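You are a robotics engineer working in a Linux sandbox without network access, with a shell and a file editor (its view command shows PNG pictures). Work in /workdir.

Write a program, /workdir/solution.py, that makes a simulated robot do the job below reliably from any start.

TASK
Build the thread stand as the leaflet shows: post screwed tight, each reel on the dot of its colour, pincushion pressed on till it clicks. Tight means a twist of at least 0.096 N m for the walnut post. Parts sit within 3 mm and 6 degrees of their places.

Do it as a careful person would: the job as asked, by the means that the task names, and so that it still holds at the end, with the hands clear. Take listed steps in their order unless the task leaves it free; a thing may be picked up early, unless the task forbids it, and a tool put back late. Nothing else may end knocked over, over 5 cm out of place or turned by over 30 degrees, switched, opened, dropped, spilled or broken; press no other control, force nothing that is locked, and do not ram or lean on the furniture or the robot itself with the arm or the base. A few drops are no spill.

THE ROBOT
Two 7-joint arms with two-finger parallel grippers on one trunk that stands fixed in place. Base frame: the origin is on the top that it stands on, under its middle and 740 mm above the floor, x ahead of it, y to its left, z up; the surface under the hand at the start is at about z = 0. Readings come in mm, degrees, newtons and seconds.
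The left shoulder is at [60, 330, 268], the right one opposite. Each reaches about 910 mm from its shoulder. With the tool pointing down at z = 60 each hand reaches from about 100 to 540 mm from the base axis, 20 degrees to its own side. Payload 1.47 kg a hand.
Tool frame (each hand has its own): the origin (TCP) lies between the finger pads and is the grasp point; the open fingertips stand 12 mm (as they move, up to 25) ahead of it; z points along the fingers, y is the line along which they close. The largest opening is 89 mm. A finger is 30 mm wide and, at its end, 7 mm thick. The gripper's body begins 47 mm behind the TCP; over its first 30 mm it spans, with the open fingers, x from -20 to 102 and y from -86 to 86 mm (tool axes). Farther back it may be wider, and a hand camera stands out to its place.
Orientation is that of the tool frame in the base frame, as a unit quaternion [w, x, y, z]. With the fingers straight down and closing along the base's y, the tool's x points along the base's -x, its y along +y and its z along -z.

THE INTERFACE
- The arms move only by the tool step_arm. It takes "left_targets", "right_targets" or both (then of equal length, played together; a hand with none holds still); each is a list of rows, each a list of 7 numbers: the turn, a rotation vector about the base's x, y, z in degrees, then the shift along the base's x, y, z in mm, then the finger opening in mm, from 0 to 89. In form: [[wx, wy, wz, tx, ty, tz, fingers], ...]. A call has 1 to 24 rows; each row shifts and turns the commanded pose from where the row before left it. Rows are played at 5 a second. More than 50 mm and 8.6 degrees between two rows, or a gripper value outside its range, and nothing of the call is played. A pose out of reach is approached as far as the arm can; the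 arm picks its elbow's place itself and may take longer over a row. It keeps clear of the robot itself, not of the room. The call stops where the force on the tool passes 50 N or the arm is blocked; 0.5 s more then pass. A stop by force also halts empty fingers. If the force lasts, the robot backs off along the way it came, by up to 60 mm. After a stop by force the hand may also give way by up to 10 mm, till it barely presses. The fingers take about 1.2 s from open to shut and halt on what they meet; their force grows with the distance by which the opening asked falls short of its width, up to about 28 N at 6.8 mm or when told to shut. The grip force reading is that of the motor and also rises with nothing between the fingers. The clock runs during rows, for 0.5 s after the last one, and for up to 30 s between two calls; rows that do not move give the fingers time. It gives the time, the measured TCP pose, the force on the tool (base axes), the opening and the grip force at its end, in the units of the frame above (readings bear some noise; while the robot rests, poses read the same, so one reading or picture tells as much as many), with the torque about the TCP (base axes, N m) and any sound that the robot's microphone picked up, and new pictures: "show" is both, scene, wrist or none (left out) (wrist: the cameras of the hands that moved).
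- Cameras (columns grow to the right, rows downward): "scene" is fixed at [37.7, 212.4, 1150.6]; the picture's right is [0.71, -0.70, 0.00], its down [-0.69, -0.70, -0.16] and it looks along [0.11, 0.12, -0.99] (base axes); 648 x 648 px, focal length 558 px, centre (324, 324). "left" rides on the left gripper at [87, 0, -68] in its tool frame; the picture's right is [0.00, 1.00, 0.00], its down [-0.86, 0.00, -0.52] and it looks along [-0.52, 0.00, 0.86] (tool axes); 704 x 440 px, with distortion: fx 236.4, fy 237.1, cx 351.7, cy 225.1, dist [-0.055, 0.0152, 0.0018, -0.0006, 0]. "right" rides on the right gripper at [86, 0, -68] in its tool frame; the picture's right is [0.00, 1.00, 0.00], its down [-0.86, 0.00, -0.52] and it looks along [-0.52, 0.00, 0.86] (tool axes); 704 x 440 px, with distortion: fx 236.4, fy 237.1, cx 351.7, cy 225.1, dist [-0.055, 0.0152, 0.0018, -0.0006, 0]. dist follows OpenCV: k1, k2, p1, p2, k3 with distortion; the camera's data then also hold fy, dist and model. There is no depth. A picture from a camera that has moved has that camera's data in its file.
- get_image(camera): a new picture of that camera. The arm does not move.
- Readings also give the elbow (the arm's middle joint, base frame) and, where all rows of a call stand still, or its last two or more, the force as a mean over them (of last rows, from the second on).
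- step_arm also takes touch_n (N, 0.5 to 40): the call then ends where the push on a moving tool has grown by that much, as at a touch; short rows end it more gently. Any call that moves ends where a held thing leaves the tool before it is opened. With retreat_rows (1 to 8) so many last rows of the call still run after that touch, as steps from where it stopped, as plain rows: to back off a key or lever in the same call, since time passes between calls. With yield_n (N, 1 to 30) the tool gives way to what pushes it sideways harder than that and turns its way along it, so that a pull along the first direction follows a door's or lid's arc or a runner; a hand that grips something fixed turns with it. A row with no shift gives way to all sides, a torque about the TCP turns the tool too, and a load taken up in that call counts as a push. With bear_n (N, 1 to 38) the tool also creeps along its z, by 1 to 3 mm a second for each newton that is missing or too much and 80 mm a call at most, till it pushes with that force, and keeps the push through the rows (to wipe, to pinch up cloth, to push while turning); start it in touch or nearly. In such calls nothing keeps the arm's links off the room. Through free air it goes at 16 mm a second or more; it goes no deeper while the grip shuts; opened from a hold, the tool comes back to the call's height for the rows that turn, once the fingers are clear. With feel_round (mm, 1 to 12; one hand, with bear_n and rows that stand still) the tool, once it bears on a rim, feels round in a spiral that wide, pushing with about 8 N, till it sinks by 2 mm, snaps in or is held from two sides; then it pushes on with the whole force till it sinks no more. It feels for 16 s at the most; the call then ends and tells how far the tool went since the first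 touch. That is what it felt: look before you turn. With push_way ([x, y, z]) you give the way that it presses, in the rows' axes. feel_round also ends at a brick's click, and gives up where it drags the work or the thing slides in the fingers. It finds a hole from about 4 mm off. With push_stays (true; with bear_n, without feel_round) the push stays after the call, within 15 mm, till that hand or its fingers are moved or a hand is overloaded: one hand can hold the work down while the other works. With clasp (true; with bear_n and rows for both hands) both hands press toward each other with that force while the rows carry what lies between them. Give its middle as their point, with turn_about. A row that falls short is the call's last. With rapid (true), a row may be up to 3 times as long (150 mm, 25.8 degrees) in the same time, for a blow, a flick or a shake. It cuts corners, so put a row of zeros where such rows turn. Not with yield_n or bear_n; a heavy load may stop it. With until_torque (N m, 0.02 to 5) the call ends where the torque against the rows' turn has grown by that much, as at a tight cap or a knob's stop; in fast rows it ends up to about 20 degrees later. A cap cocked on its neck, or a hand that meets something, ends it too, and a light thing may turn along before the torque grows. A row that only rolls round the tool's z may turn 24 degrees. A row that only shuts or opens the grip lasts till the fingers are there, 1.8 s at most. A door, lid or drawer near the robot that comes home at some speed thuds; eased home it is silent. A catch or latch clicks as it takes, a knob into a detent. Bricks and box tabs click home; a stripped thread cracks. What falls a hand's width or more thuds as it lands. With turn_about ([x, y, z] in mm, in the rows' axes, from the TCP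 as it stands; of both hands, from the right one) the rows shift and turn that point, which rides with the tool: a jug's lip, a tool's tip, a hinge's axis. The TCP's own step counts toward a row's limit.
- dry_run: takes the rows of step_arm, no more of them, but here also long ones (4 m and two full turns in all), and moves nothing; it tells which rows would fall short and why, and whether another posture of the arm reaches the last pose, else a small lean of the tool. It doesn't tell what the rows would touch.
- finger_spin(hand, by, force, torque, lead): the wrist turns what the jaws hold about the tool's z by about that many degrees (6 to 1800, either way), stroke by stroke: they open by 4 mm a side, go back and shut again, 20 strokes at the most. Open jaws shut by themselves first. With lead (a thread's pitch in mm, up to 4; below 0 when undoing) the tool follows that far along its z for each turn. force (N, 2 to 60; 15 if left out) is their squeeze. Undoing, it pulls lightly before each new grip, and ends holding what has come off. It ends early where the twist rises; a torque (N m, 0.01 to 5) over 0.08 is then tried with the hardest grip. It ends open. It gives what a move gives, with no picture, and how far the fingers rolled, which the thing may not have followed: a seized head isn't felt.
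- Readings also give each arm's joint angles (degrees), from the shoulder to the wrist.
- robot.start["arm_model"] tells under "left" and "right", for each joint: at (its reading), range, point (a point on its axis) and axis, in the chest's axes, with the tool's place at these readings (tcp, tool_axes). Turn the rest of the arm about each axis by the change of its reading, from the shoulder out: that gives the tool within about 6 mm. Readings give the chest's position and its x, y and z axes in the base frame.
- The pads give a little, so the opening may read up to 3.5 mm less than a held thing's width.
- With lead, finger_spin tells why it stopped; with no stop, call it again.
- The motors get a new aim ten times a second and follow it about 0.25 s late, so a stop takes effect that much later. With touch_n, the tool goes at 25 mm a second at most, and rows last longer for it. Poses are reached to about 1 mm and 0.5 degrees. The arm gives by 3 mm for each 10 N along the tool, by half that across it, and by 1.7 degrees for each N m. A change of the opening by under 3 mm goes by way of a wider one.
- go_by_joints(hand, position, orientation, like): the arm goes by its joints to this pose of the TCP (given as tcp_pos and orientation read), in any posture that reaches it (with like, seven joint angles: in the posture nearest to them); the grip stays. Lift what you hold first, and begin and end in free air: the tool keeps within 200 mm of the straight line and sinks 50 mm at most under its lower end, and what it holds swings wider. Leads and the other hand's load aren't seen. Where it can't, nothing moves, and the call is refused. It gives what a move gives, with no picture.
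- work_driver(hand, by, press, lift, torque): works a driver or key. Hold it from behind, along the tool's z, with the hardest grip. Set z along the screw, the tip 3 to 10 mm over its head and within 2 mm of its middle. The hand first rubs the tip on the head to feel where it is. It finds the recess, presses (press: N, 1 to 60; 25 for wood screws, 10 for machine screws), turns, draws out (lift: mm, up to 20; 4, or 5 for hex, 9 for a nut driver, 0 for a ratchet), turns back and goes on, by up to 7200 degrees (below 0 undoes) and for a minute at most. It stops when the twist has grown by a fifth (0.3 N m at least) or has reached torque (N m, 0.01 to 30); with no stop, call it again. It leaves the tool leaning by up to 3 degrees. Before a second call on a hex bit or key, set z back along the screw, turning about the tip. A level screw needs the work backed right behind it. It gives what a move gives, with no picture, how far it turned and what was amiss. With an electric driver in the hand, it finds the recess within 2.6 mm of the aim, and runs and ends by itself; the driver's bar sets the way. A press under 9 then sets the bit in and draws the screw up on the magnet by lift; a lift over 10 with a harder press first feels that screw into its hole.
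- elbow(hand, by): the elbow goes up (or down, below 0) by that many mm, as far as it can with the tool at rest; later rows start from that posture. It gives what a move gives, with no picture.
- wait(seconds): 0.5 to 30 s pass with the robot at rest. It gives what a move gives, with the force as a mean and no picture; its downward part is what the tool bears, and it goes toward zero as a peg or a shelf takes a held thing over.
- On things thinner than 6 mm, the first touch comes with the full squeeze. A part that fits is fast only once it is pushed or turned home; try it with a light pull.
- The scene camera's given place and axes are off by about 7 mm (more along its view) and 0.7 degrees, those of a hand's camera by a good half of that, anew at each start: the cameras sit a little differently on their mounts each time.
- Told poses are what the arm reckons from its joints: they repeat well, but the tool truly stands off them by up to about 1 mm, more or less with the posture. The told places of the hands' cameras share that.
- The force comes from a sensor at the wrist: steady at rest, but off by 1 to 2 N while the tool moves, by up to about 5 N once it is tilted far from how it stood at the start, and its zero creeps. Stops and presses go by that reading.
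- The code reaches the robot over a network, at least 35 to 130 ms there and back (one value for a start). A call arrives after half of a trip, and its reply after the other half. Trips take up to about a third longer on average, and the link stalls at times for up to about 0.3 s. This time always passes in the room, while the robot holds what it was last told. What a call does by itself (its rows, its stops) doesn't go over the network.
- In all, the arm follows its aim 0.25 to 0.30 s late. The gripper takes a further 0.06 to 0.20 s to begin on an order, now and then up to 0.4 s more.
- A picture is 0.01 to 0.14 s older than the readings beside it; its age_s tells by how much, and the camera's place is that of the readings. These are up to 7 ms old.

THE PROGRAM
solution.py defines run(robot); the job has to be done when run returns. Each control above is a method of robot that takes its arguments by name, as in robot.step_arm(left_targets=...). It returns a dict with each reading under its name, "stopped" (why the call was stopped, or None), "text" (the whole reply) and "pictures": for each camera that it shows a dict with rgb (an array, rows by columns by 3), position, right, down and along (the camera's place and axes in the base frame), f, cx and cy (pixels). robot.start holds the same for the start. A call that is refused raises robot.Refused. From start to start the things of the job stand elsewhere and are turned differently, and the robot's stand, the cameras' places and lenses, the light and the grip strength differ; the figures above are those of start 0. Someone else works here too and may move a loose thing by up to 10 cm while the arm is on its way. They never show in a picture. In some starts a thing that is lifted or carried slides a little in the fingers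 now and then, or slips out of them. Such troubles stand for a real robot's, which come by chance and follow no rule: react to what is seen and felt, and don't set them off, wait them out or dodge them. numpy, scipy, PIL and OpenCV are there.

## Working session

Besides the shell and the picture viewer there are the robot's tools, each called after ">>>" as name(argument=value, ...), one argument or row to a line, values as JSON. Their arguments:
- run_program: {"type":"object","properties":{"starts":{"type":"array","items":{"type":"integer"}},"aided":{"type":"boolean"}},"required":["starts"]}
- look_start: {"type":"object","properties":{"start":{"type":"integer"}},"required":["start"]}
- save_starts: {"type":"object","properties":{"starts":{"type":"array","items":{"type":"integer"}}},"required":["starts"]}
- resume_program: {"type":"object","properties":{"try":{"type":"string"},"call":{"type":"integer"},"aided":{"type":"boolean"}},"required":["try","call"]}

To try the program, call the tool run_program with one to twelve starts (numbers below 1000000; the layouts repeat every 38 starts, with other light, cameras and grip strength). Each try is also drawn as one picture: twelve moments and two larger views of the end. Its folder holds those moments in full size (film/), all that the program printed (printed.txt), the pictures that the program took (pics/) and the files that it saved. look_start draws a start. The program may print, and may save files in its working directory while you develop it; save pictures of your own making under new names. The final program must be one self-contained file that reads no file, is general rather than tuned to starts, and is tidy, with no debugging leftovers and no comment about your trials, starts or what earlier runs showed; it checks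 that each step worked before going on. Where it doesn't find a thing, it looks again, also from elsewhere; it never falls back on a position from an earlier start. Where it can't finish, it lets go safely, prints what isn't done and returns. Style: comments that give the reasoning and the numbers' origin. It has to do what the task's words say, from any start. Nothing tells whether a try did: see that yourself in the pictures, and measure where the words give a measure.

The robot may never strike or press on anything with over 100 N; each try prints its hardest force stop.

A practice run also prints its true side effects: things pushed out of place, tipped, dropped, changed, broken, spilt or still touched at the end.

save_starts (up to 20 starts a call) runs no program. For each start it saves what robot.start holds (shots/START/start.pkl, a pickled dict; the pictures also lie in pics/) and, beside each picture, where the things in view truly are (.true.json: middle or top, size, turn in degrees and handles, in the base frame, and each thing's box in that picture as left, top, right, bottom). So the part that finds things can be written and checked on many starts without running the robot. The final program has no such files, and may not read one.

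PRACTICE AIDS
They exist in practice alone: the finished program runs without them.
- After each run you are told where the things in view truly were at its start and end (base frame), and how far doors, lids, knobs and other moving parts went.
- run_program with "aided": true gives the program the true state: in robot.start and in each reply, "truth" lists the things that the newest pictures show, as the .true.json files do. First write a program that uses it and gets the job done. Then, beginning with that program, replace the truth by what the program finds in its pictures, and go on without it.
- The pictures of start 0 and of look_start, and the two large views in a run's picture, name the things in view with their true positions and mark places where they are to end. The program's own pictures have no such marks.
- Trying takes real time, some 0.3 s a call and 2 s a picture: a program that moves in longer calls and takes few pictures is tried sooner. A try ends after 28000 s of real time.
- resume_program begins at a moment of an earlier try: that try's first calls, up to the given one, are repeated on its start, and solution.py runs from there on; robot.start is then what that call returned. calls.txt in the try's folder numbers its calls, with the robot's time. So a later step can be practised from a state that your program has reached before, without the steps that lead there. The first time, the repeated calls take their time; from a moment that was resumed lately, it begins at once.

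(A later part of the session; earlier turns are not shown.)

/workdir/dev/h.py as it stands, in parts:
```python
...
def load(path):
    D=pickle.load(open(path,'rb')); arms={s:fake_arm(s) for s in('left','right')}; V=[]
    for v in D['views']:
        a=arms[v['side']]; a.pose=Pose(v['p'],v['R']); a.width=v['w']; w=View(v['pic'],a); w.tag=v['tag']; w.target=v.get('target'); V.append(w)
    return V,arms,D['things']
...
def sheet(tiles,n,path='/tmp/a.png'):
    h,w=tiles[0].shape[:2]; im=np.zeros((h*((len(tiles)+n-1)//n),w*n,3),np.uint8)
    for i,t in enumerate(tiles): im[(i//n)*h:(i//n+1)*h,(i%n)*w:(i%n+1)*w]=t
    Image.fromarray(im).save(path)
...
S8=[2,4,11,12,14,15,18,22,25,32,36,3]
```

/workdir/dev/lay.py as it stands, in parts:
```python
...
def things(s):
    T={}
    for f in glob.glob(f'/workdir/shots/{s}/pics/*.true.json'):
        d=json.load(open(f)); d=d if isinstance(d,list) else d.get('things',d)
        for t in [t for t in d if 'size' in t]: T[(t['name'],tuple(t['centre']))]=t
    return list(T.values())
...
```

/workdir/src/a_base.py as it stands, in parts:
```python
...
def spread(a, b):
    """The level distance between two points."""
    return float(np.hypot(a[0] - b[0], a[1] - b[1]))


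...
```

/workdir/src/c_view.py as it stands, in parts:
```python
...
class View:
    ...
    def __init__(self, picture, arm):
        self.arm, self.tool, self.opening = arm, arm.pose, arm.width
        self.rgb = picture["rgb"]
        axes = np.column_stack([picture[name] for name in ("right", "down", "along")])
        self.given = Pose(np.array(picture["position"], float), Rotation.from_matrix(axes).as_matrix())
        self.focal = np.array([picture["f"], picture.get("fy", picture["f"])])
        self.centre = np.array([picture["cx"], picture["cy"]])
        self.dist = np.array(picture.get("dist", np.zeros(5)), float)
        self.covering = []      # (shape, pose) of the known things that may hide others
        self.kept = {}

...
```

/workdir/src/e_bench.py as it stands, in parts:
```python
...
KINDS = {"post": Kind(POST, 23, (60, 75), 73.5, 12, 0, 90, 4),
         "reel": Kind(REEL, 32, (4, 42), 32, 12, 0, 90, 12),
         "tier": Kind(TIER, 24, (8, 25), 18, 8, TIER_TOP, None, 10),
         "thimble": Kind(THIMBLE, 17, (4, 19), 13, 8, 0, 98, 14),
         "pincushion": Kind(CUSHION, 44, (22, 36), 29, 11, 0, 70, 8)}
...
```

```bash
cd /workdir && cat src/e_bench.py src/f_sight.py
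```

```text
# ---------------------------------------------------------------- the bench and the ways over it

# width: between the pads. hold: the stretch of the axis that the pads may take. pinch: the height
# aimed at, which the fingertips pass by `depth`. ledge: what the fingers must stay above.
# lying: the axis' lean when it has fallen over. steady: a lean from which it surely falls upright,
# a third of the angle at which its middle would pass the edge of its base.
Kind = namedtuple("Kind", "shape width hold pinch depth ledge lying steady")
KINDS = {"post": Kind(POST, 23, (60, 75), 73.5, 12, 0, 90, 4),
         "reel": Kind(REEL, 32, (4, 42), 32, 12, 0, 90, 12),
         "tier": Kind(TIER, 24, (8, 25), 18, 8, TIER_TOP, None, 10),
         "thimble": Kind(THIMBLE, 17, (4, 19), 13, 8, 0, 98, 14),
         "pincushion": Kind(CUSHION, 44, (22, 36), 29, 11, 0, 70, 8)}
BOARD_TOP = 8.0
HIGH = 330.0            # the leaflet, the tallest thing on the table, stands 265 mm high
FINGER_ROOM = 16.0      # how much wider than a part the fingers stand when they come and go
# The camera meets the table at a tilt of -30 degrees, the wrist at 63.
TILTS = (0, -10, 10, -18, 18, -28, 28, 40, 50, 60)
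Transfer = namedtuple("Transfer", "cost arm pick put final")


class Part:
    def __init__(self, kind, colour=None):
        self.kind, self.colour = kind, colour
        self.name = f"{colour} {kind}" if colour else kind
        self.form = KINDS[kind]
        self.shape = self.form.shape
        self.pose = None        # None while it is not known where it is
        self.fitted = False

    @property
    def middle(self):
        return self.shape.middle(self.pose)

    @property
    def lean(self):
        return angle_between(self.pose.axis, UP)

    @property
    def opening(self):
        return self.form.width + FINGER_ROOM

    def grasps(self):
        """Tool poses that hold the part, each with a cost. The fingers always close square to its axis."""
        form, pose = self.form, self.pose
        if self.lean < 25:
            frames = [(swing(UP, pose.axis) @ tool_axes(azimuth, tilt), abs(tilt) / 20)
                      for azimuth in range(0, 360, 15) for tilt in TILTS]
            pinches = [form.pinch, form.pinch + 4]
        else:
            azimuths = range(0, 360, 15) if self.lean > 165 else bearing(pose.axis) + np.array([0, 180])
            frames = [(tool_axes(azimuth, tilt), 0) for azimuth in azimuths for tilt in TILTS]
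            pinches = np.mean(form.hold) + np.array([0, 3, -3, 6])
        tip = fingertip(form.width)
        floor = max(self.shape.bottom(pose), 0) + form.ledge + 2.5
        stretch = pose.outward(np.arange(*form.hold)[:, None] * UP)
        for (axes, cost), (rank, pinch) in itertools.product(frames, enumerate(pinches)):
            tool = Pose(pose.outward(pinch * UP) + (form.depth - tip) * axes[:, 2], axes)
            tool = tool.raised(max(0, floor - tool.p[2] - tip * axes[2, 2] + 15 * abs(axes[2, 0])))
            x, _, z = tool.inward(stretch).T
            covered = np.sum((np.abs(x) < 14) & (z < tip - 1) & (z > tip - 32))
            if covered >= 4 and hand_bottom(tool, form.width) > floor - form.ledge - 1:
                yield cost + 0.3 * rank + 4 / covered, tool


def box_gap(boxes, points):
    """The least distance between any of the boxes and any of the points."""
    lowest, highest = boxes[:, 0].min(axis=0), boxes[:, 1].max(axis=0)
    points = points[((points > lowest - 40) & (points < highest + 40)).all(axis=1), None]
    outside = np.maximum(boxes[:, 0] - points, points - boxes[:, 1]).clip(0)
    return float(np.sqrt((outside ** 2).sum(axis=2).min(initial=40 ** 2)))


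class Bench:
    """What is known to stand on the table, and how the arms can move among it."""

    def __init__(self, robot):
        self.robot = robot
        self.arms = [Arm(robot, side) for side in ("left", "right")]
        self.foot = None
        self.parts = ([Part("post")] + [Part("reel", colour) for colour in DOTS]
                      + [Part("tier"), Part("thimble"), Part("thimble"), Part("pincushion")])
        self.boards = self.clutter = self.bare = np.zeros((0, 3))
        self.pillars = np.vstack([pillar.skin(14) for pillar in self.arms[0].pillars])

    def loose(self):
        held = [arm.load for arm in self.arms]
        return [part for part in self.parts if not part.fitted and part not in held]

    def things(self, without=None):
        """Points on everything that stands on the table."""
        skip = [without] + [arm.load for arm in self.arms]
        clouds = [part.pose.outward(part.shape.skin) for part in self.parts if part.pose and part not in skip]
        return np.vstack(clouds + [self.boards] + ([self.foot.outward(FOOT.skin)] if self.foot else []))

    def hindrance(self, arm, tool, opening, things, wanted=12.0):
        """A cost for a pose: 0 when the arm is at ease and `wanted` mm clear of everything, infinite
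        when it would touch something. Clutter is only roughly known, so it never rules a pose out."""
        cost = arm.strain(tool)
        if cost == np.inf or hand_bottom(tool, opening) < 1:
            return np.inf
        boxes = hand_boxes(opening)
        wrist, elbow, _ = arm.posture(tool)
        links = wrist + np.linspace(0, 0.6, 4)[:, None] * (elbow - wrist)

        def gap(points):
            if wrist[2] > points[:, 2].max(initial=0) + 90:
                return box_gap(boxes, tool.inward(points))
            # The wrist and the forearm are about 45 mm in radius.
            return min(box_gap(boxes, tool.inward(points)), cdist(links, points).min(initial=99) - 45)

        near, own = gap(things), box_gap(boxes, tool.inward(self.pillars))
        if min(near, own, wrist[2] - 55) < 1.5:
            return np.inf
        return (cost + 3 * max(0, 1 - near / wanted) ** 2 + 3 * max(0, 1 - own / 30)
                + 6 * max(0, 1 - gap(self.clutter) / 40))

    def route(self, arm, start, goal, load=None, grasp=None):
        """Up, round and down again, at the lowest height at which hand and load pass over everything."""
        things = np.vstack([self.things(load), self.clutter])
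        boxes = hand_boxes(round(arm.opening))
        if load:
            skin = grasp.outward(load.shape.skin)
            boxes = np.vstack([boxes, [[skin.min(axis=0), skin.max(axis=0)]]])
        lowest = max(start.p[2], goal.p[2])
        for height in [None, *np.arange(lowest, max(lowest, HIGH + 60) + 1, 25)]:
            up, over = (start, goal) if height is None else (pose.raised(height - pose.p[2]) for pose in (start, goal))
            across = arm.arc(up, over)
            wanted = min(25, *(box_gap(boxes, pose.inward(things)) - 2 for pose in (start, goal)))
            if all(box_gap(boxes, pose.inward(things)) > max(wanted, 5) for pose in [up] + across):
                break
        return ((between(start, up) if up.p[2] > start.p[2] + 1 else []) + across
                + (between(over, goal) if over.p[2] > goal.p[2] + 1 else []))

    def travel(self, arm, goal):
        """Goes to the pose if the robot finds the way free, and tells whether it did."""
        way = self.route(arm, arm.told, goal, arm.load, arm.grasp)
        if not arm.manages(way):
            return False
        if not arm.play(way):
            raise Setback(f"the {arm.side} arm stopped on its way: {arm.stopped or 'it fell short'}")
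        return True

    def rise(self, arm):
        """Takes the hand up to where it can swing freely, and the arm into its plain posture."""
        radius, angle = np.clip(arm.radius(arm.told.p), 330, 480), arm.bearing(arm.told.p)
        ready = tool_pose(arm.around(radius, angle, HIGH), angle + np.clip(wrap(arm.told.azimuth - angle), -140, 140))
        for lift in (HIGH - arm.told.p[2], 120, 60, 0):
            way = between(arm.told, arm.told.raised(max(lift, 0)))
            way += arm.arc(way[-1], ready)
            if arm.manages(way):
                break
        arm.play(way)
        if arm.drifted(8):
            arm.straighten()

    def park(self, arm):
        """Swings the arm out to its own side, with the hump of its shoulder away from the middle."""
        angle = 125 if arm.side == "left" else -90
        goal = tool_pose(arm.around(540, angle, HIGH), angle)
        if np.linalg.norm(arm.pose.p - goal.p) > 20:
            self.rise(arm)
            arm.play(arm.arc(arm.told, goal))
            if arm.drifted(8):
                arm.straighten()

    def use(self, arm):
        for other in self.arms:
            if other is not arm:
                self.park(other)
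        if arm.drifted(25):
            self.rise(arm)


# ---------------------------------------------------------------- finding things

def table_grid(step, middle=(425, 0), reach=(575, 850)):
    """Points on the table; by default all that the hands can reach."""
    x, y = (np.arange(c - r, c + r + 0.1, step) for c, r in zip(middle, np.broadcast_to(reach, 2)))
    return np.stack(np.meshgrid(x, y, [0.0], indexing="ij"), axis=-1)[:, :, 0]


def gather(views, points, image_of):
    """What each view shows at these points, and a weight that is 0 where it can't see them and
    grows with the number of pixels that it has for a patch of the table."""
    values, weights = [], []
    for view in views:
        way = (view.camera.p - points) / 400
        values.append(sample(image_of(view), view.project(points)))
        weights.append(view.shows(points) * way[..., 2].clip(0) / np.linalg.norm(way, axis=-1) ** 3)
    return np.array(values), np.array(weights)


def blend(views, points, image_of):
    """The weighted mean of what the views show at these points, and its weight."""
    values, weights = gather(views, points, image_of)
    total = weights.sum(axis=0)
    return np.einsum("v...c,v...->...c", values, weights / np.maximum(total, 1e-6)), total


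def peaks(scores, least, apart):
    """Indices of the local maxima, best first."""
    found = np.argwhere((scores == ndimage.maximum_filter(scores, 2 * apart + 1)) & (scores > least))
    return [tuple(at) for at in found[np.argsort(-scores[tuple(found.T)])]]


def settle(views, shape, pose, spreads, reaches=(4, 2.5, 1.5, 1.5), axes=np.eye(3)):
    """Fits a pose to the edges. `spreads` tell how far it may shift along the axes and turn about them."""
    def moved(x):
        return pose.turned(turn(axes @ x[3:]), shape.middle(pose)).shifted(axes @ x[:3])

    x, support = fit(views, shape, lambda x, view: view.camera.inverse().carrying(moved(x)), spreads, reaches)
    return moved(x), support


def nearest_views(views, point, count):
    return sorted([view for view in views if view.shows(point[None])[0]],
                  key=lambda view: np.linalg.norm(view.camera.p - point))[:count]


def find_foot(views):
    """The foot is where a blue dot faces a yellow one, and a red dot a green one."""
    step = 5
    grid = table_grid(step)
    tones, _ = blend(views, grid + FOOT_TOP * UP, lambda view: view.tones)
    _, redness, blueness = np.moveaxis(cv2.GaussianBlur(tones, (0, 0), 8 / step), -1, 0)
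    yaws, scores = range(0, 360, 10), []
    for yaw in yaws:
        def at(plane, colour):
            return np.roll(plane, -np.round(PEG_CIRCLE * heading(yaw + DOTS[colour])[:2] / step).astype(int), (0, 1))
        scores.append(np.min([at(blueness, "blue") - at(blueness, "yellow"), at(redness, "red") - at(redness, "green"),
                              2 * (at(blueness, "blue") - at(blueness, "red")),
                              2 * (at(redness, "yellow") - at(redness, "green"))], axis=0))
    for cell in peaks(np.max(scores, axis=0), 0.15, 8)[:4]:
        guess = Pose(grid[cell], turn(yaws[np.argmax([score[cell] for score in scores])] * UP))
        for view in nearest_views(views, guess.p + FOOT_TOP * UP, 3):
            pose, support = settle([view], FOOT, guess, [10, 10, 6, 0.01, 0.01, 6], (8, 5, 3, 2, 1.5))
            if support > 0.5:
                return Pose(pose.p * [1, 1, 0], pose.R)
    return None


def calibrate(arm, views, foot):
    """Finds how the arm's camera really sits from pictures of the foot: as the hand turns and
    sinks, an error of the mount would make the foot seem to wander."""
    def unpack(x):
        return Pose(x[:3], turn(x[3:6])), Pose(foot.p + [*x[6:8], 0], turn(x[8] * UP) @ foot.R)

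    def seen_by(x, view):
        lens, pose = unpack(x)
        return view.given.carrying(lens).inverse().carrying(pose)

    x, support = fit(views, FOOT, seen_by, [6, 6, 6, 1, 1, 1, 8, 8, 3], (14, 10, 7, 5, 3, 2, 1.5, 1.5))
    arm.lens, foot = unpack(x)
    return foot, support


def opened(mask, size):
    return cv2.morphologyEx(mask.astype(np.uint8), cv2.MORPH_OPEN, np.ones((size, size))) > 0


def russet(tones):
    """Shade and sheen only make the table's wood more or less yellow, which moves its tone along
    one line. This is the distance from that line towards red: 0.07 to 0.2 on the boards."""
    return tones[..., 1] + 0.55 * tones[..., 2]


def chart(views, foot):
    """Points on the table top where parts may lie, on its bare stretches, on the boards, and in the clutter."""
    step = 4
    grid = table_grid(step)
    mosaic, weight = blend(views, grid + BOARD_TOP / 2 * UP, lambda view: np.dstack([view.tones, view.texture]))
    hue = russet(cv2.GaussianBlur(mosaic, (0, 0), 0.7))
    # Print and cloth are full of edges, and paler than wood.
    _, _, paleness, edges, _ = np.moveaxis(cv2.GaussianBlur(mosaic, (0, 0), 4), -1, 0)
    distance = np.linalg.norm(grid - foot.p, axis=-1)
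    busy = (edges + paleness.clip(0) > 0.25) & (distance > 1.2 * FOOT.radius)
    # The floor is as red as the boards, so the table is outlined first: the wood that joins on to the foot.
    patches, _ = ndimage.label(opened((np.abs(hue) < 0.06) & (weight > 0) & ~busy & (distance > FOOT.radius), 9))
    bare = np.isin(patches, patches[distance < 2.5 * FOOT.radius]) & (patches > 0)
    corners = cv2.boxPoints(cv2.minAreaRect(cv2.findNonZero(bare.astype(np.uint8))))
    top = cv2.fillConvexPoly(np.zeros(bare.shape, np.uint8), corners.round().astype(np.int32), 1) > 0
    # Clutter is what is busy over far more than the tier's area. Any of it may be as tall as the leaflet.
    blots, _ = ndimage.label(opened(busy & top, 22))
    cluttered = (np.bincount(blots.ravel())[blots] * step ** 2 > 8 * TIER.radius ** 2) & (blots > 0)
    board = opened((hue >= 0.06) & top & ~cluttered & (distance > FOOT.radius), 9)
    clutter = grid[::6, ::6][cluttered[::6, ::6]][:, None] + np.linspace(20, 265, 8)[:, None] * UP
    open_top = ndimage.binary_dilation(top, iterations=5) & ~ndimage.binary_dilation(cluttered, iterations=3)
    return grid[open_top], grid[bare], grid[board] + BOARD_TOP * UP, clutter.reshape(-1, 3)


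def resting_axes(kind):
    """The ways in which a part of this kind can come to rest."""
    form = KINDS[kind]
    if kind == "tier":
        return [turn(yaw * UP) for yaw in range(0, 180, 15)]
    full_turn = 180 if kind == "reel" else 360
    fallen = [turn(form.lying * heading(azimuth)) for azimuth in range(0, full_turn, 10 if kind == "post" else 20)]
    return [np.eye(3)] + fallen + ([turn([180, 0, 0])] if kind in ("thimble", "pincushion") else [])


def agreement(views, shape, pose, shifts, step):
    """For each shift of the pose, how well the edges in the views run along its outline (-1 to 1)."""
    total, count = np.zeros(len(shifts)), 0
    for view in views:
        middle = shape.middle(pose)
        scale = view.focal[0] / np.linalg.norm(view.camera.p - middle)
        level = int(np.clip(np.log2(step * scale / 0.9), 0, 3))
        spacing = max(1.5 * 2 ** level, scale * (shape.radius + shape.height / 2) / 9)
        _, pixels, normals = view.trace(shape, view.camera.inverse().carrying(pose), spacing)
        if len(pixels) >= 10:
            places = pixels + (view.project(middle + shifts) - view.project(middle))[:, None]
            ways = np.c_[normals[:, 0] ** 2 - normals[:, 1] ** 2, 2 * normals[:, 0] * normals[:, 1]]
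            total += (sample(view.grain(level), places / 2 ** level) * ways).sum(axis=2).mean(axis=1)
            count += 1
    return total / max(count, 1)


def paint(views, shape, pose, lowest, highest):
    """The tones that the views show on this band of the shape."""
    band = shape.skin[(shape.skin[:, 2] >= lowest) & (shape.skin[:, 2] <= highest)]
    tones = [np.zeros((0, 3))]
    for view in views:
        points = pose.outward(band[~shape.covers(band, pose.inward(view.camera.p))])
        tones.append(sample(view.tones, view.project(points[view.shows(points)])))
    return np.vstack(tones)
```

```bash
cd /workdir && cat dev/h.py dev/collect.py dev/t7.py dev/t8.py dev/t4.py; ls dev runs /tmp/*.pkl
```

```text
import sys,pickle,glob,types,os
sys.path.insert(0,'/workdir')
src=''.join(open(f).read() for f in sorted(glob.glob('/workdir/src/*.py')))
exec(compile(src,'src','exec'),globals())
from PIL import Image
np.set_printoptions(precision=2,suppress=True,linewidth=170)
def fake_arm(side):
    a=Arm.__new__(Arm); a.side=side; a.lens=Pose(np.zeros(3),np.eye(3)); a.shoulder=np.array([60,330 if side=='left' else -330,268.]); a.load=None; a.pillars=[Lathe([(64,0),(64,330)],(60,y)) for y in(330,-330)]+[Lathe([(52,0),(52,130)])]; return a
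def load(path):
    D=pickle.load(open(path,'rb')); arms={s:fake_arm(s) for s in('left','right')}; V=[]
    for v in D['views']:
        a=arms[v['side']]; a.pose=Pose(v['p'],v['R']); a.width=v['w']; w=View(v['pic'],a); w.tag=v['tag']; w.target=v.get('target'); V.append(w)
    return V,arms,D['things']
def crop(view,shape,pose,r=None,size=300,draw=True):
    seen=view.camera.inverse().carrying(pose); c=view.pixels(seen.outward([0,0,shape.height/2]))
    if r is None: r=1.25*max(shape.radius,shape.height/2)*236/seen.outward([0,0,shape.height/2])[2]+4
    k=size/(2*r); M=np.array([[k,0,size/2-k*c[0]],[0,k,size/2-k*c[1]]])
    im=cv2.warpAffine(view.rgb,M,(size,size),flags=cv2.INTER_CUBIC)
    if draw:
        _,px,n=view.trace(shape,seen,2.0)
        for q in px@M[:,:2].T+M[:,2]: cv2.circle(im,(int(q[0]*16),int(q[1]*16)),16,(0,255,255),-1,cv2.LINE_AA,4)
    return im[::-1,::-1]
def sheet(tiles,n,path='/tmp/a.png'):
    h,w=tiles[0].shape[:2]; im=np.zeros((h*((len(tiles)+n-1)//n),w*n,3),np.uint8)
    for i,t in enumerate(tiles): im[(i//n)*h:(i//n+1)*h,(i%n)*w:(i%n+1)*w]=t
    Image.fromarray(im).save(path)
def truth_pose(t):
    return Pose(np.array([*t['centre'][:2],t['foot_top_z'][0]],float),turn([0,0,t['yaw']]))
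def load2(s):
    f=f'/workdir/runs/008_start{s}/data.pkl'; L=pickle.load(open('/tmp/lens2.pkl','rb')); V,arms,things=load(f)
    for side,a in arms.items(): a.lens=Pose(*L[f,side])
    return V,arms,things,Pose(*L[f])
S8=[2,4,11,12,14,15,18,22,25,32,36,3]
import pickle
def run(robot):
    B=Bench(robot); log=[]; T={}; out=open('log.txt','w')
    def note(r):
        for t in r.get('truth',[]):
            if 'size' in t: T[(t['name'],tuple(np.round(np.array(t['centre'])/8)))]=t
    note(robot.start)
    def snap(a,tag):
        r=robot.get_image(camera=a.side); note(r)
        log.append(dict(tag=tag,side=a.side,pic=r['pictures'][a.side],p=a.pose.p,R=a.pose.R,w=a.width,truth=r.get('truth')))
    def go(a,q):
        try: ok=B.travel(a,q)
        except Setback as e: ok=False; print(e,file=out)
        print(a.side,ok,a.reply['t'],q.p.round(),round(q.azimuth),round(q.tilt),a.joints.round(),file=out); return ok
    for a in B.arms: B.rise(a); print('rise',a.reply['t'],a.joints.round(),file=out)
    for a in B.arms[::-1]:
        B.use(a); s=1 if a.side=='left' else -1
        for k,th in enumerate((-75,-45,-15,15,45,75,105)[::s*-1]):
            r,tilt=((380,0),(480,40))[k%2]
            if go(a,tool_pose(a.around(r,s*th,HIGH),s*th,tilt)): snap(a,'survey')
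    foot=np.array([t for t in T.values() if 'foot' in t['name']][0]['centre'])*[1,1,0]
    for a in B.arms:
        B.use(a); th=a.bearing(foot); r=np.clip(a.radius(foot),240,600); B.rise(a)
        go(a,tool_pose(a.around(min(r,480),th,HIGH),th))
        for z,rel in((260,-110),(165,-55),(260,0),(165,55),(260,110)):
            if go(a,tool_pose(a.around(r,th,z),th+rel)): snap(a,'cal')
    B.park(a); out.close()
    pickle.dump(dict(views=log,things=list(T.values())),open('data.pkl','wb'))
from h import *
import time
for s in map(int,sys.argv[1:]):
    V,arms,things,foot=load2(s); t0=time.time()
    top,bare,board,cl=chart(V,foot)
    g=table_grid(4); c,w=blend(V,g+22*UP,lambda v:v.texture); c=cv2.GaussianBlur(c[...,1],(0,0),1.5); T=cKDTree(top); Bd=cKDTree(board)
    seeds=[g[k] for k in peaks(c,0.22,4) if T.query(g[k])[0]<3 and spread(g[k],foot.p)>76]
    parts=[t for t in things if t['name'].split()[-1] in KINDS]; R=[]
    for q in seeds:
        vs=nearest_views(V,q+20*UP,3)
        for kind,form in KINDS.items():
            sh=table_grid(3,(0,0),27).reshape(-1,3) if kind!='tier' else table_grid(4,(0,0),44).reshape(-1,3); best=(-1,)
            for level in ([0,8] if Bd.query(q)[0]<70 else [0]):
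                for i,ax in enumerate(resting_axes(kind)):
                    p=form.shape.resting(q,level,ax); sc=agreement(vs,form.shape,p,sh,3 if kind!='tier' else 4); j=sc.argmax()
                    if sc[j]>best[0]: best=(sc[j],p.shifted(sh[j]),i)
            if len(best)<2: continue
            p,sup=settle(vs,form.shape,best[1],[3,3,1.5,3,3,6]); sc=agreement(vs,form.shape,p,np.zeros((1,3)),1)[0]
            m=form.shape.middle(p); t=min(parts,key=lambda t:spread(t['centre'],m)); d=spread(t['centre'],m)
            band={'reel':(8,34),'pincushion':(20,44),'post':(20,70),'thimble':(19,22) if best[2]==0 else (0,22),'tier':(0,25)}[kind]
            tn=paint(vs,form.shape,p,*band)
            R.append(dict(s=s,kind=kind,coarse=best[0],sc=sc,sup=sup,i=best[2],near=t['name'].split()[-1],d=d,dz=m[2]-t['centre'][2],tilt=t['tilt'],lean=angle_between(p.axis,UP),m=m,tone=np.median(tn,axis=0) if len(tn) else np.zeros(3),hi=np.percentile(tn[:,2],75) if len(tn) else 0))
    pickle.dump(R,open(f'/tmp/R{s}.pkl','wb')); print(s,len(seeds),len(cl),round(time.time()-t0))
from h import *
R=sum([pickle.load(open(f'/tmp/R{s}.pkl','rb')) for s in S8],[])
for kind in KINDS:
    good={}
    for r in R:
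        if r['kind']==kind==r['near'] and r['d']<12:
            k=(r['s'],*np.round(r['m'][:2]/25))
            if k not in good or r['sc']>good[k]['sc']: good[k]=r
    good=sorted(good.values(),key=lambda r:r['sc']); f=lambda r:f"s{r['s']} c{r['coarse']:.2f} sc{r['sc']:.2f} sup{r['sup']:.2f} i{r['i']} {r['near'][:3]} d{r['d']:.1f} dz{r['dz']:.1f} lean{r['lean']:.0f}/{r['tilt']} {r['tone']} {r['hi']:.2f}"
    print('==',kind,len(good),'median',np.median([r['sc'] for r in good]))
    for r in good[:5]: print('  +',f(r))
    seen=set()
    for r in sorted([r for r in R if r['kind']==kind and (r['near']!=kind or r['d']>12)],key=lambda r:-r['sc']):
        k=(r['s'],*np.round(r['m'][:2]/25))
        if k in seen: continue
        seen.add(k)
        if len(seen)<=4: print('  -',f(r))
    for r in sorted([r for r in R if r['kind']==kind and r['d']>(60)],key=lambda r:-r['sc'])[:2]: print('  0',f(r),r['m'].round())
from h import *
L={}
for f in sorted(glob.glob('/workdir/runs/008_*/data.pkl')):
    V,arms,things=load(f)
    F=truth_pose([t for t in things if 'foot' in t['name']][0])
    foot=find_foot([v for v in V if v.tag=='survey']); o=[]
    for side,a in arms.items():
        vs=[v for v in V if v.tag=='cal' and v.arm is a]
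        if vs: foot,sup=calibrate(a,vs,foot)
        vs+=nearest_views([v for v in V if v.tag=='survey' and v.arm is a],foot.p,3)
        g,sup=calibrate(a,vs,foot); L[f,side]=tuple(a.lens)
        o+=[(g.p-F.p)[:2],round(wrap(bearing(g.R[:,0])-bearing(F.R[:,0])),1),round(sup,2),rotvec(a.lens.R)]
    L[f]=tuple(g); print(f[14:-9],*o)
pickle.dump(L,open('/tmp/lens2.pkl','wb'))
/tmp/R11.pkl
/tmp/R12.pkl
/tmp/R14.pkl
/tmp/R15.pkl
/tmp/R18.pkl
/tmp/R2.pkl
/tmp/R22.pkl
/tmp/R25.pkl
/tmp/R3.pkl
/tmp/R32.pkl
/tmp/R36.pkl
/tmp/R4.pkl
/tmp/lens.pkl
/tmp/lens2.pkl

dev:
collect.py
dims.py
e1.py
e2.py
e3.py
e4.py
h.py
lay.py
mini.py
t1.py
t2.py
t3.py
t4.py
t5.py
t6.py
t7.py
t8.py

runs:
003_start0
004_start0
005_start0
006_start0
007_start16
007_start28
007_start35
007_start5
008_start11
008_start12
008_start14
008_start15
008_start18
008_start2
008_start22
008_start25
008_start3
008_start32
008_start36
008_start4
```

```bash
cd /workdir && cat dev/lay.py; python -c "
import json
print(json.dumps(json.load(open('shots/0/pics/000_scene.true.json')))[:3000])
"; ls shots/0 shots/0/pics runs/008_start2 | head -40
```

```text
from h import *
import json
def things(s):
    T={}
    for f in glob.glob(f'/workdir/shots/{s}/pics/*.true.json'):
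        d=json.load(open(f)); d=d if isinstance(d,list) else d.get('things',d)
        for t in [t for t in d if 'size' in t]: T[(t['name'],tuple(t['centre']))]=t
    return list(T.values())
if __name__=='__main__':
  tiles=[]
  for s in map(int,sys.argv[1:]):
    im=np.full((450,340,3),255,np.uint8); P=lambda p:(int(170-p[1]*.2),int(400-p[0]*.2))
    im=np.full((330,453,3),255,np.uint8); P=lambda p:(int(226-p[1]*.28),int(290-p[0]*.28))
    for y in(330,-330): cv2.circle(im,P((60,y)),int(70*.28),(150,150,150),2)
    cv2.circle(im,P((0,0)),int(55*.28),(150,150,150),2)
    for t in things(s):
        c=np.array(t['centre']); sz=t['size']; R=turn([0,0,t['yaw']]); n=t['name'].split()[-1]
        col={'reel':(0,0,255),'thimble':(0,160,0),'post':(120,60,0),'pincushion':(255,0,0),'tier':(200,160,0),'foot':(0,0,0)}.get(n)
        if col: cv2.circle(im,P(c),max(2,int(sz[0]*.14)),col,-1 if t['tilt']<3 else 1)
        else:
            q=[P(c+R@[a*sz[0]/2,b*sz[1]/2,0]) for a,b in((1,1),(1,-1),(-1,-1),(-1,1))]; cv2.polylines(im,[np.int32(q)],True,(180,0,180),1); cv2.putText(im,n[:6],P(c),0,.35,(180,0,180))
        if n=='leaflet': print(s,t['centre'],t['size'],t['yaw'],t['tilt'],t['foot_top_z'])
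    cv2.putText(im,str(s),(5,20),0,.6,(0,0,0)); im[0]=0; im[:,0]=0; tiles.append(im)
  sheet(tiles,3)
{"time_s": 0.0, "things": [{"name": "iron stand foot", "centre": [245.0, 200.0, 33.0], "size": [152.0, 152.0, 66.0], "yaw": -90.0, "tilt": 0, "foot_top_z": [0.0, 66.0], "box": [370, 317, 443, 391]}, {"name": "cotton reel", "centre": [349.0, 416.0, 21.0], "size": [32.0, 32.0, 42.0], "yaw": 61.0, "tilt": 0, "foot_top_z": [0.0, 42.0], "box": [364, 235, 375, 245]}, {"name": "cotton reel", "centre": [400.0, 558.0, 21.0], "size": [32.0, 32.0, 42.0], "yaw": -20.0, "tilt": 0, "foot_top_z": [0.0, 42.0], "box": [328, 172, 344, 195]}, {"name": "cotton reel", "centre": [106.0, 575.0, 21.0], "size": [32.0, 32.0, 42.0], "yaw": -124.0, "tilt": 0, "foot_top_z": [0.0, 42.0], "box": [220, 262, 239, 282]}, {"name": "cotton reel", "centre": [220.0, 608.0, 29.0], "size": [32.0, 32.0, 42.0], "yaw": -168.0, "tilt": 0, "foot_top_z": [8.0, 50.0], "box": [249, 212, 267, 234]}, {"name": "round tier", "centre": [231.0, 30.0, 21.0], "size": [112.0, 112.0, 25.0], "yaw": -90.0, "tilt": 0, "foot_top_z": [8.0, 33.0], "box": [434, 390, 491, 447]}, {"name": "steel thimble", "centre": [126.0, 671.0, 11.0], "size": [19.0, 19.0, 22.0], "yaw": -79.0, "tilt": 0, "foot_top_z": [0.0, 22.0], "box": [203, 231, 213, 242]}, {"name": "steel thimble", "centre": [265.0, 578.0, 11.0], "size": [19.0, 19.0, 22.0], "yaw": -98.0, "tilt": 0, "foot_top_z": [0.0, 22.0]}, {"name": "walnut post", "centre": [201.0, -175.0, 64.0], "size": [24.0, 24.0, 112.0], "yaw": -90.0, "tilt": 0, "foot_top_z": [8.0, 120.0], "box": [523, 499, 554, 517]}, {"name": "pincushion", "centre": [262.0, -172.0, 30.0], "size": [46.0, 46.0, 44.0], "yaw": -125.0, "tilt": 0, "foot_top_z": [8.0, 52.0], "box": [542, 470, 567, 495]}, {"name": "thread stand leaflet",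 "centre": [613.0, 192.0, 133.0], "size": [420.0, 193.0, 265.0], "yaw": -88.0, "tilt": 0, "foot_top_z": [0.0, 265.0], "box": [424, 83, 648, 334]}, {"name": "spool board", "centre": [205.0, 480.0, 4.0], "size": [350.0, 70.0, 8.0], "yaw": -90.0, "tilt": 0, "foot_top_z": [0.0, 8.0], "box": [228, 206, 295, 291]}, {"name": "gingham napkin", "centre": [559.0, -197.0, 20.0], "corners": [[679.0, -135.0, 7.0], [502.0, -105.0, 2.0], [490.0, -236.0, 3.0], [606.0, -317.0, 5.0]], "top_z": 65.0, "own_corners": [[464.0, -145.0, 1.0], [502.0, -244.0, 1.0], [565.0, -322.0, 1.0], [677.0, -142.0, 2.0]], "lies_open": 0.23, "box": [600, 349, 648, 422]}, {"name": "tier board", "centre": [231.0, -55.0, 10.0], "size": [300.0, 125.0, 20.0], "yaw": -90.0, "tilt": 0, "foot_top_z": [0.0, 20.0], "box": [417, 374, 571, 528]}]}
runs/008_start2:
calls.txt
data.pkl
film
film.png
log.txt
pics
printed.txt
solution.py

shots/0:
pics
start.pkl

shots/0/pics:
000_left.json
000_left.png
000_left.true.json
000_right.json
000_right.png
000_right.true.json
000_scene.json
000_scene.png
000_scene.true.json
```

View /workdir/start0/pics/000_scene.png

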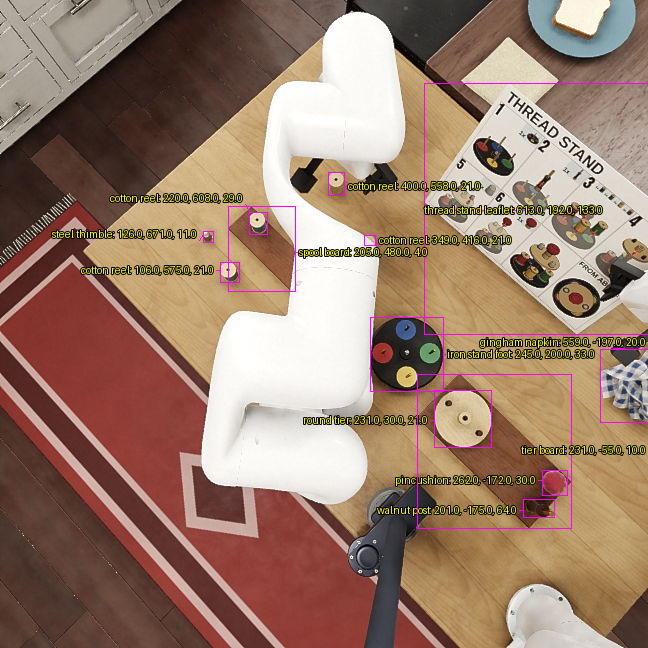

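```bash
cd /workdir/dev && python lay.py 0 3 11 16 5 14 2 4 15 35 36 28 >/dev/null && cp /tmp/a.png /tmp/lay.png; python - <<'E'
from lay import *
for s in range(38):
    T=things(s); f=[t for t in T if 'foot' in t['name']]
    o=[]
    for t in T:
        n=t['name'].split()[-1]
        if n in KINDS or n=='foot':
            c=t['centre']; rl,rr=spread(c,(60,330)),spread(c,(60,-330))
            o.append(f"{n[:2]}{'L' if rl<rr else 'R'}{min(rl,rr):.0f}"+(f"/{max(rl,rr):.0f}" if n in('foot','post') else '')+('*' if t['tilt']>3 else ''))
    print(s,' '.join(sorted(o)))
E
```

```text
0 foL226/561 piR256 poR210/524 reL249 reL302 reL321 reL409 thL322 thL347 tiL345
1 foL226/561 piR111 poR210/524 reL243 reL323 reL341 reL420 thL294 thL373 tiL345
2 foR519/585 piR782 poR847/921 reL356 reR314* reR370 reR449 thR129 thR142 tiR663
3 foL226/561 piR167 poR210/524 reL263 reL277 reL292 reL409 thL249 thL395 tiL345
4 foR519/585 piR735 poR847/921 reL437 reR124 reR388 reR421 thL265 thR144 tiR663
5 foR157/596 piR322 reL224 reL241 reR277 reR353 thL350 thR319 tiR151
6 foL225/499 piR232 poR139/562 reL180 reL266 reL302 reL328 thL171 thL183 tiR333
7 foL226/561 piR183 poR210/524 reL199 reL252 reL367 reL373 thL250 thL278 tiL345
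8 foL225/499 piR247 poR139/562 reL208 reL253 reL253 reL387 thL160 thL279 tiR333
9 foL226/561 piR173 poR210/524 reL267 reL313 reL360 reL389 thL295 thL380 tiL345
10 foL211/508 piR349 poR139/562 reL173 reL244 reL323 reL326 thL221 thL238 tiR333
11 foL227/510 piR278 poR139/562 reL280 reL287 reL385 reL394 thL235 thL314* tiR333
12 foL226/561 piR170 reL217 reL291 reL364 reL435 thL269* thL313 tiL345
13 foL225/499 piR167 poR139/562 reL207 reL251 reL274 reL435 thL176 thL228 tiR333
14 foR235/563 poR283/916 reL141 reL218 reL322 reR385 thL151 thL176 tiR176
15 foR536/651 piR687 poR884/989 reL330 reL393 reR230 reR340 thR307 thR488 tiR693
16 foL226/561 piR305 poR210/524 reL114 reL338 reL401* reL499 thL286* thL373 tiL345
17 foL225/499 piR183 reL204 reL218 reL241 reL272 thL169 thL209 tiR333
18 foL226/561 piR331 poR210/524 reL125 reL292 reL354 thL227 thL316 tiR276*
19 foL230/511 piR195 poR139/562 reL169 reL184 reL261 reL386 thL210 thL309 tiR333
20 foL242/570 piR248 poR210/524 reL278 reL288 reL352 reL399 thL231 thL432 tiL345
21 foL226/561 piR183 poR210/524 reL235 reL317 reL354 reL428 thL342 thL449 tiR316*
22 foR516/568 piL632 poR847/921 reL340 reL416 reR314 reR339 thL372 thR410 tiR663
23 foL225/499 piR214 poR139/562 reL176 reL203 reL217 reL241 thL230 thL344 tiR333
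24 foL225/499 piR181 poR139/562 reL195 reL203 reL226 reL319 thL237 thL339 tiR333
25 foR157/596 piR396 poR309/959 reL127 reL227 reR314 reR346 thL113 thL228 tiR151
26 foL226/561 piR118 poR210/524 reL145 reL277 reL283 reL480 thL284 thL335 tiL345
27 foL226/561 piR357 poR210/524 reL215 reL322 reL365 thL249 thL404 tiL345
28 foL251/576 piR316* reL130 reL223 reL305 reL342 thL218 thL259 tiL345
29 foL226/561 piR235 poR210/524 reL126 reL228 reL327 reL410 thL238 thL324 tiL345
30 foL260/586 piR210 poR210/524 reL283 reL294 reL299 reL392 thL315 thL344 tiR325*
31 foL224/508 piR270 poR139/562 reL167 reL189 reL214 reL225 thL249 thL261 tiR333
32 foL220/504 piR276 poR139/562 reL182 reL185 reL251 reL358 thL197 thL202* tiR333
33 foL226/561 piR118 poR210/524 reL145 reL248 reL261 reL320 thL305 tiL345
34 foL219/512 piR188 poR139/562 reL148 reL207 reL217 reL358 thL194 thL238 tiR333
35 foR515/575 piL657 poR847/921 reL213 reL388 reR250 reR433 thR118 thR309 tiL824*
36 foR547/628 piR861 poR884/989 reL326 reR197 reR358 reR507 thR213 thR316 tiR693
37 foL262/579 piR126 poR210/524 reL207 reL258 reL348 thL335 thL372 tiL345
```

View /tmp/lay.png

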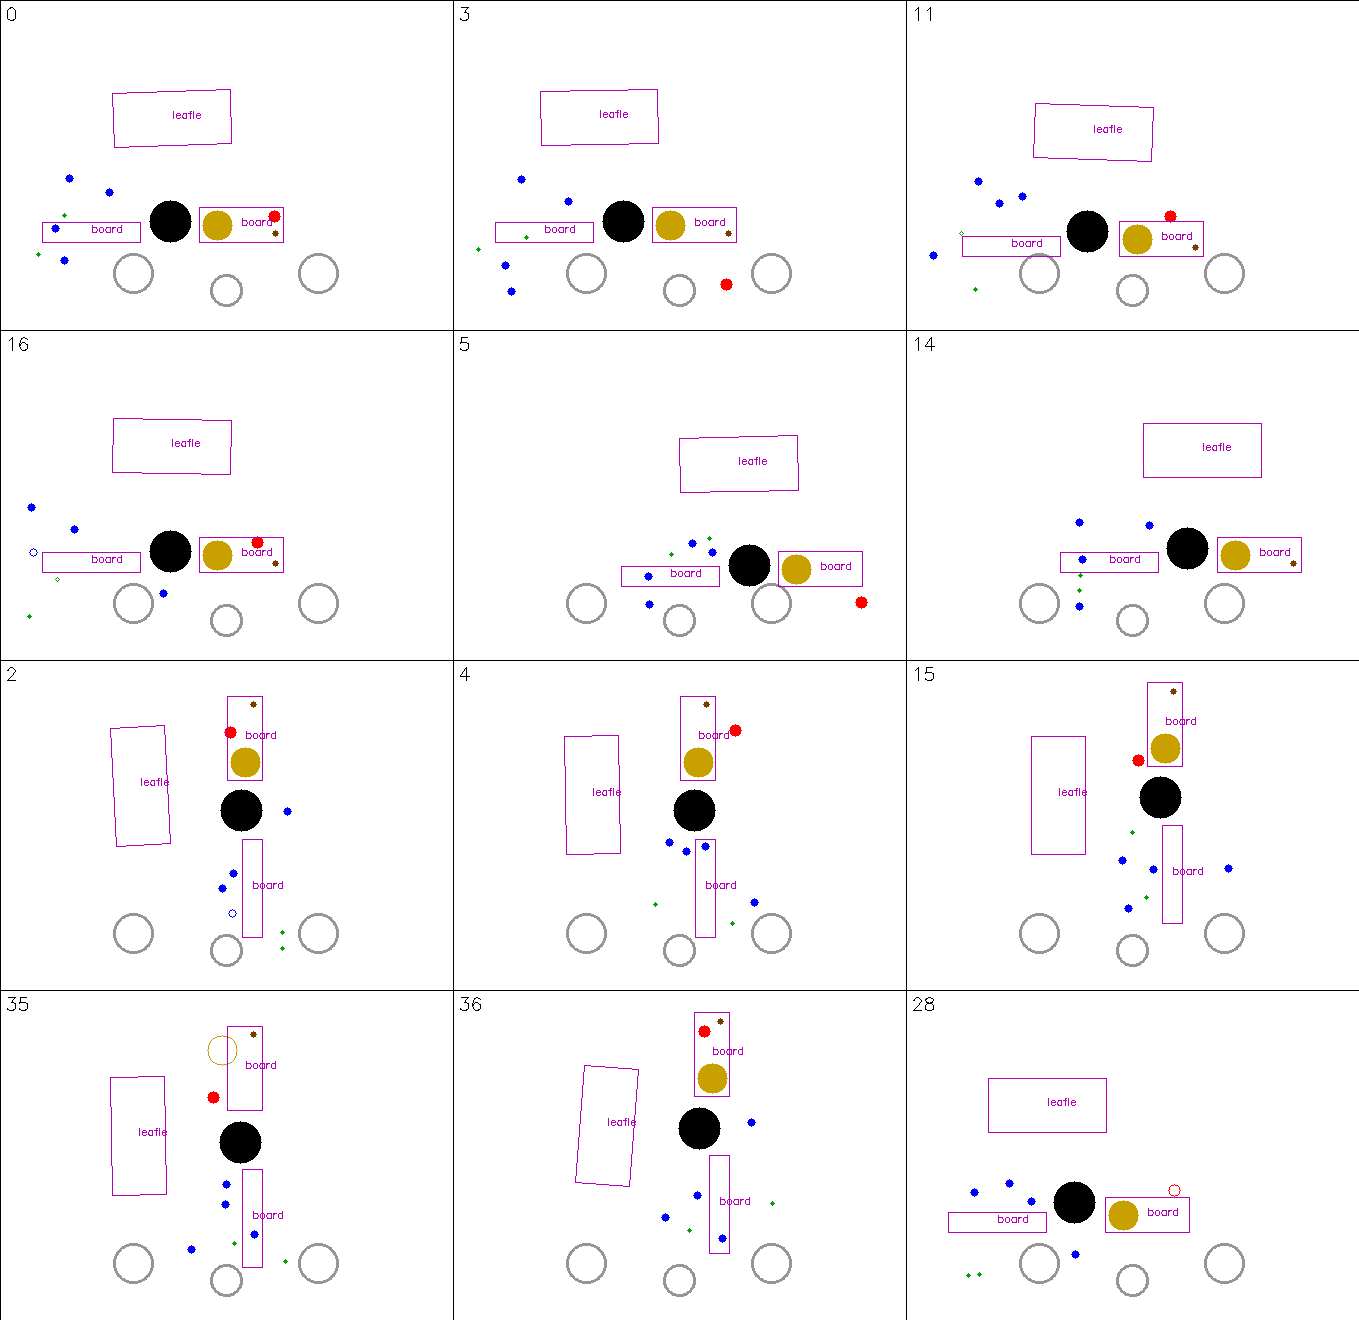

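```bash
cd /workdir/dev && python - <<'E'
from h import *
tiles=[]
for s in (1,2,5,6,10,14,15,19,22,28,31,36):
    st=pickle.load(open(f'/workdir/shots/{s}/start.pkl','rb')); p=st['pictures']['scene']; im=p['rgb'].copy()
    R=np.column_stack([p[n] for n in('right','down','along')])
    for q in [(-227,740,0),(60,-830,0),(60,330,0),(60,-330,0)]:
        l=(np.array(q)-p['position'])@R; u=l[:2]/l[2]*p['f']+[p['cx'],p['cy']]
        cv2.circle(im,(int(u[0]),int(u[1])),10,(0,255,0),3)
    cv2.putText(im,str(s),(5,50),0,1.6,(255,0,0),4)
    tiles.append(cv2.resize(im,(324,324),interpolation=cv2.INTER_AREA))
sheet(tiles,4)
E
head -c 1500 /workdir/runs/008_start2/calls.txt; cat /workdir/runs/008_start2/log.txt | tail -16
```

```text
1 0.1 s dry_run
2 1.4 s step_arm
3 1.4 s dry_run
4 3.5 s step_arm
5 5.6 s go_by_joints
6 5.7 s dry_run
7 6.8 s step_arm
8 12.2 s step_arm
9 15.5 s step_arm
10 17.4 s go_by_joints
11 17.6 s dry_run
12 23.0 s step_arm
13 24.3 s step_arm
14 24.4 s get_image
15 24.5 s dry_run
16 26.5 s step_arm
17 26.6 s get_image
18 26.7 s dry_run
19 28.9 s step_arm
20 29.0 s get_image
21 29.1 s dry_run
22 31.2 s step_arm
23 31.2 s get_image
24 31.4 s dry_run
25 33.6 s step_arm
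26 33.7 s get_image
27 33.8 s dry_run
28 35.8 s step_arm
29 35.9 s get_image
30 36.0 s dry_run
31 38.1 s step_arm
32 38.2 s get_image
33 38.3 s dry_run
34 39.3 s step_arm
35 41.3 s go_by_joints
36 42.5 s step_arm
37 43.7 s go_by_joints
38 43.8 s dry_run
39 45.2 s step_arm
40 45.3 s get_image
41 45.5 s dry_run
42 47.5 s step_arm
43 47.6 s get_image
44 47.7 s dry_run
45 49.9 s step_arm
46 50.0 s get_image
47 50.1 s dry_run
48 52.2 s step_arm
49 52.3 s get_image
50 52.4 s dry_run
51 54.5 s step_arm
52 54.5 s get_image
53 54.7 s dry_run
54 56.7 s step_arm
55 56.8 s get_image
56 56.9 s dry_run
57 59.0 s step_arm
58 59.0 s get_image
59 59.2 s dry_run
60 60.2 s step_arm
61 62.2 s go_by_joints
62 62.3 s dry_run
63 63.4 s step_arm
64 64.6 s go_by_joints
65 64.7 s dry_run
66 66.8 s step_arm
67 66.9 s dry_run
68 70.3 s step_arm
69 70.4 s get_image
70 70.5 s dry_run
71 72.6 s step_arm
72 72.7 s get_image
73 72.8 s dry_run
74 74.8 s step_arm
75 75.0 s get_image
76 75.1 s dry_run
77 77.1 s step_arm
78 77.2 s get_image
79 77.3 s dry_runleft True 52.2 [524. 454. 330.] 15 40 [-54. -31.  36. 140.  39.  30. -28.]
left True 54.5 [427. 232. 330.] -15 0 [-46. -32.  47. 119.  23.  84. -21.]
left True 56.7 [399.  -9. 330.] -45 40 [-17. -44.  52. 137.  61.  43. -42.]
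left True 59.0 [158. -37. 330.] -75 0 [ -4. -45.  54. 117.  35.  92. -33.]
left True 66.8 [421.  14. 330.] -41 0 [ 56.   0. -15. 100.   0.  80.  -0.]
left True 70.3 [500. -55. 260.] 209 0 [  49.   22.   -9.   83.    4.   75. -112.]
left True 72.6 [500. -55. 165.] 264 0 [ 56.  26. -17.  94.   9.  61. -60.]
left True 74.8 [500. -55. 260.] -41 0 [ 63.  24. -28.  83.  11.  76.  -7.]
left True 77.1 [500. -55. 165.] 14 0 [ 68.  29. -33.  94.  17.  63.  44.]
left True 79.4 [500. -55. 260.] 69 0 [ 75.  28. -45.  83.  20.  77.  98.]
right True 99.8 [467. -76. 330.] 32 0 [-24.   1.  56. 100.  -1.  80.   1.]
right True 103.4 [500. -55. 260.] -78 0 [ -9.  12.  45. 101.  -9.  71. 116.]
right True 105.7 [500. -55. 165.] -23 0 [-15.  20.  52. 110. -19.  58.  68.]
right True 107.9 [500. -55. 260.] 32 0 [-28.  19.  68. 101. -18.  72.  13.]
right True 110.3 [500. -55. 165.] 87 0 [-29.  32.  71. 110. -34.  64. -32.]
right True 112.5 [500. -55. 260.] 142 0 [-35.  37.  87.  99. -38.  80. -84.]
```

View /tmp/a.png

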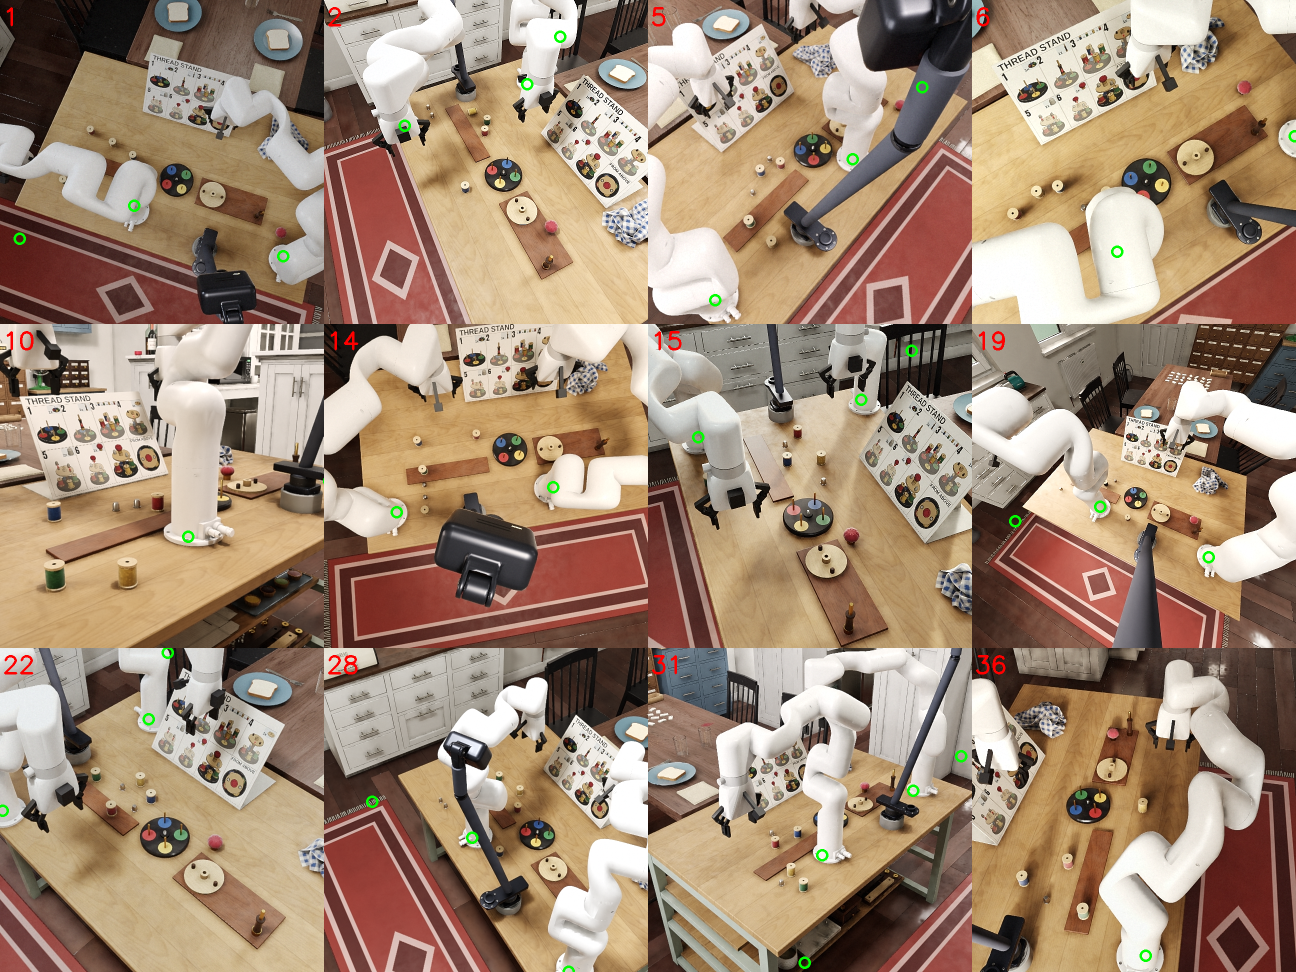

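```bash
cd /workdir/dev && python - <<'E'
from h import *
R=sum([pickle.load(open(f'/tmp/R{s}.pkl','rb')) for s in S8],[])
for kind in ('reel','pincushion','post','tier','thimble'):
    good={}
    for r in R:
        if r['kind']==kind==r['near'] and r['d']<12:
            k=(r['s'],*np.round(r['m'][:2]/25))
            if k not in good or r['sc']>good[k]['sc']: good[k]=r
    T=np.array([r['tone'] for r in good.values()])
    if kind=='reel':
        lab=np.where(T[:,1]>.3,0,np.where(T[:,2]>.75,1,np.where(T[:,1]<-.25,2,3)))
        for l in range(4): print(kind,l,(lab==l).sum(),T[lab==l].min(0),np.median(T[lab==l],0),T[lab==l].max(0))
    else: print(kind,len(T),T.min(0),np.median(T,0),T.max(0))
E
```

```text
reel 0 8 [-1.24  0.3  -0.21] [-0.88  0.5  -0.15] [-0.65  0.63 -0.04]Traceback (most recent call last):
  File "<stdin>", line 12, in <module>
    return umr_minimum(a, axis, None, out, keepdims, initial, where)
ValueError: zero-size array to reduction operation minimum which has no identity
```

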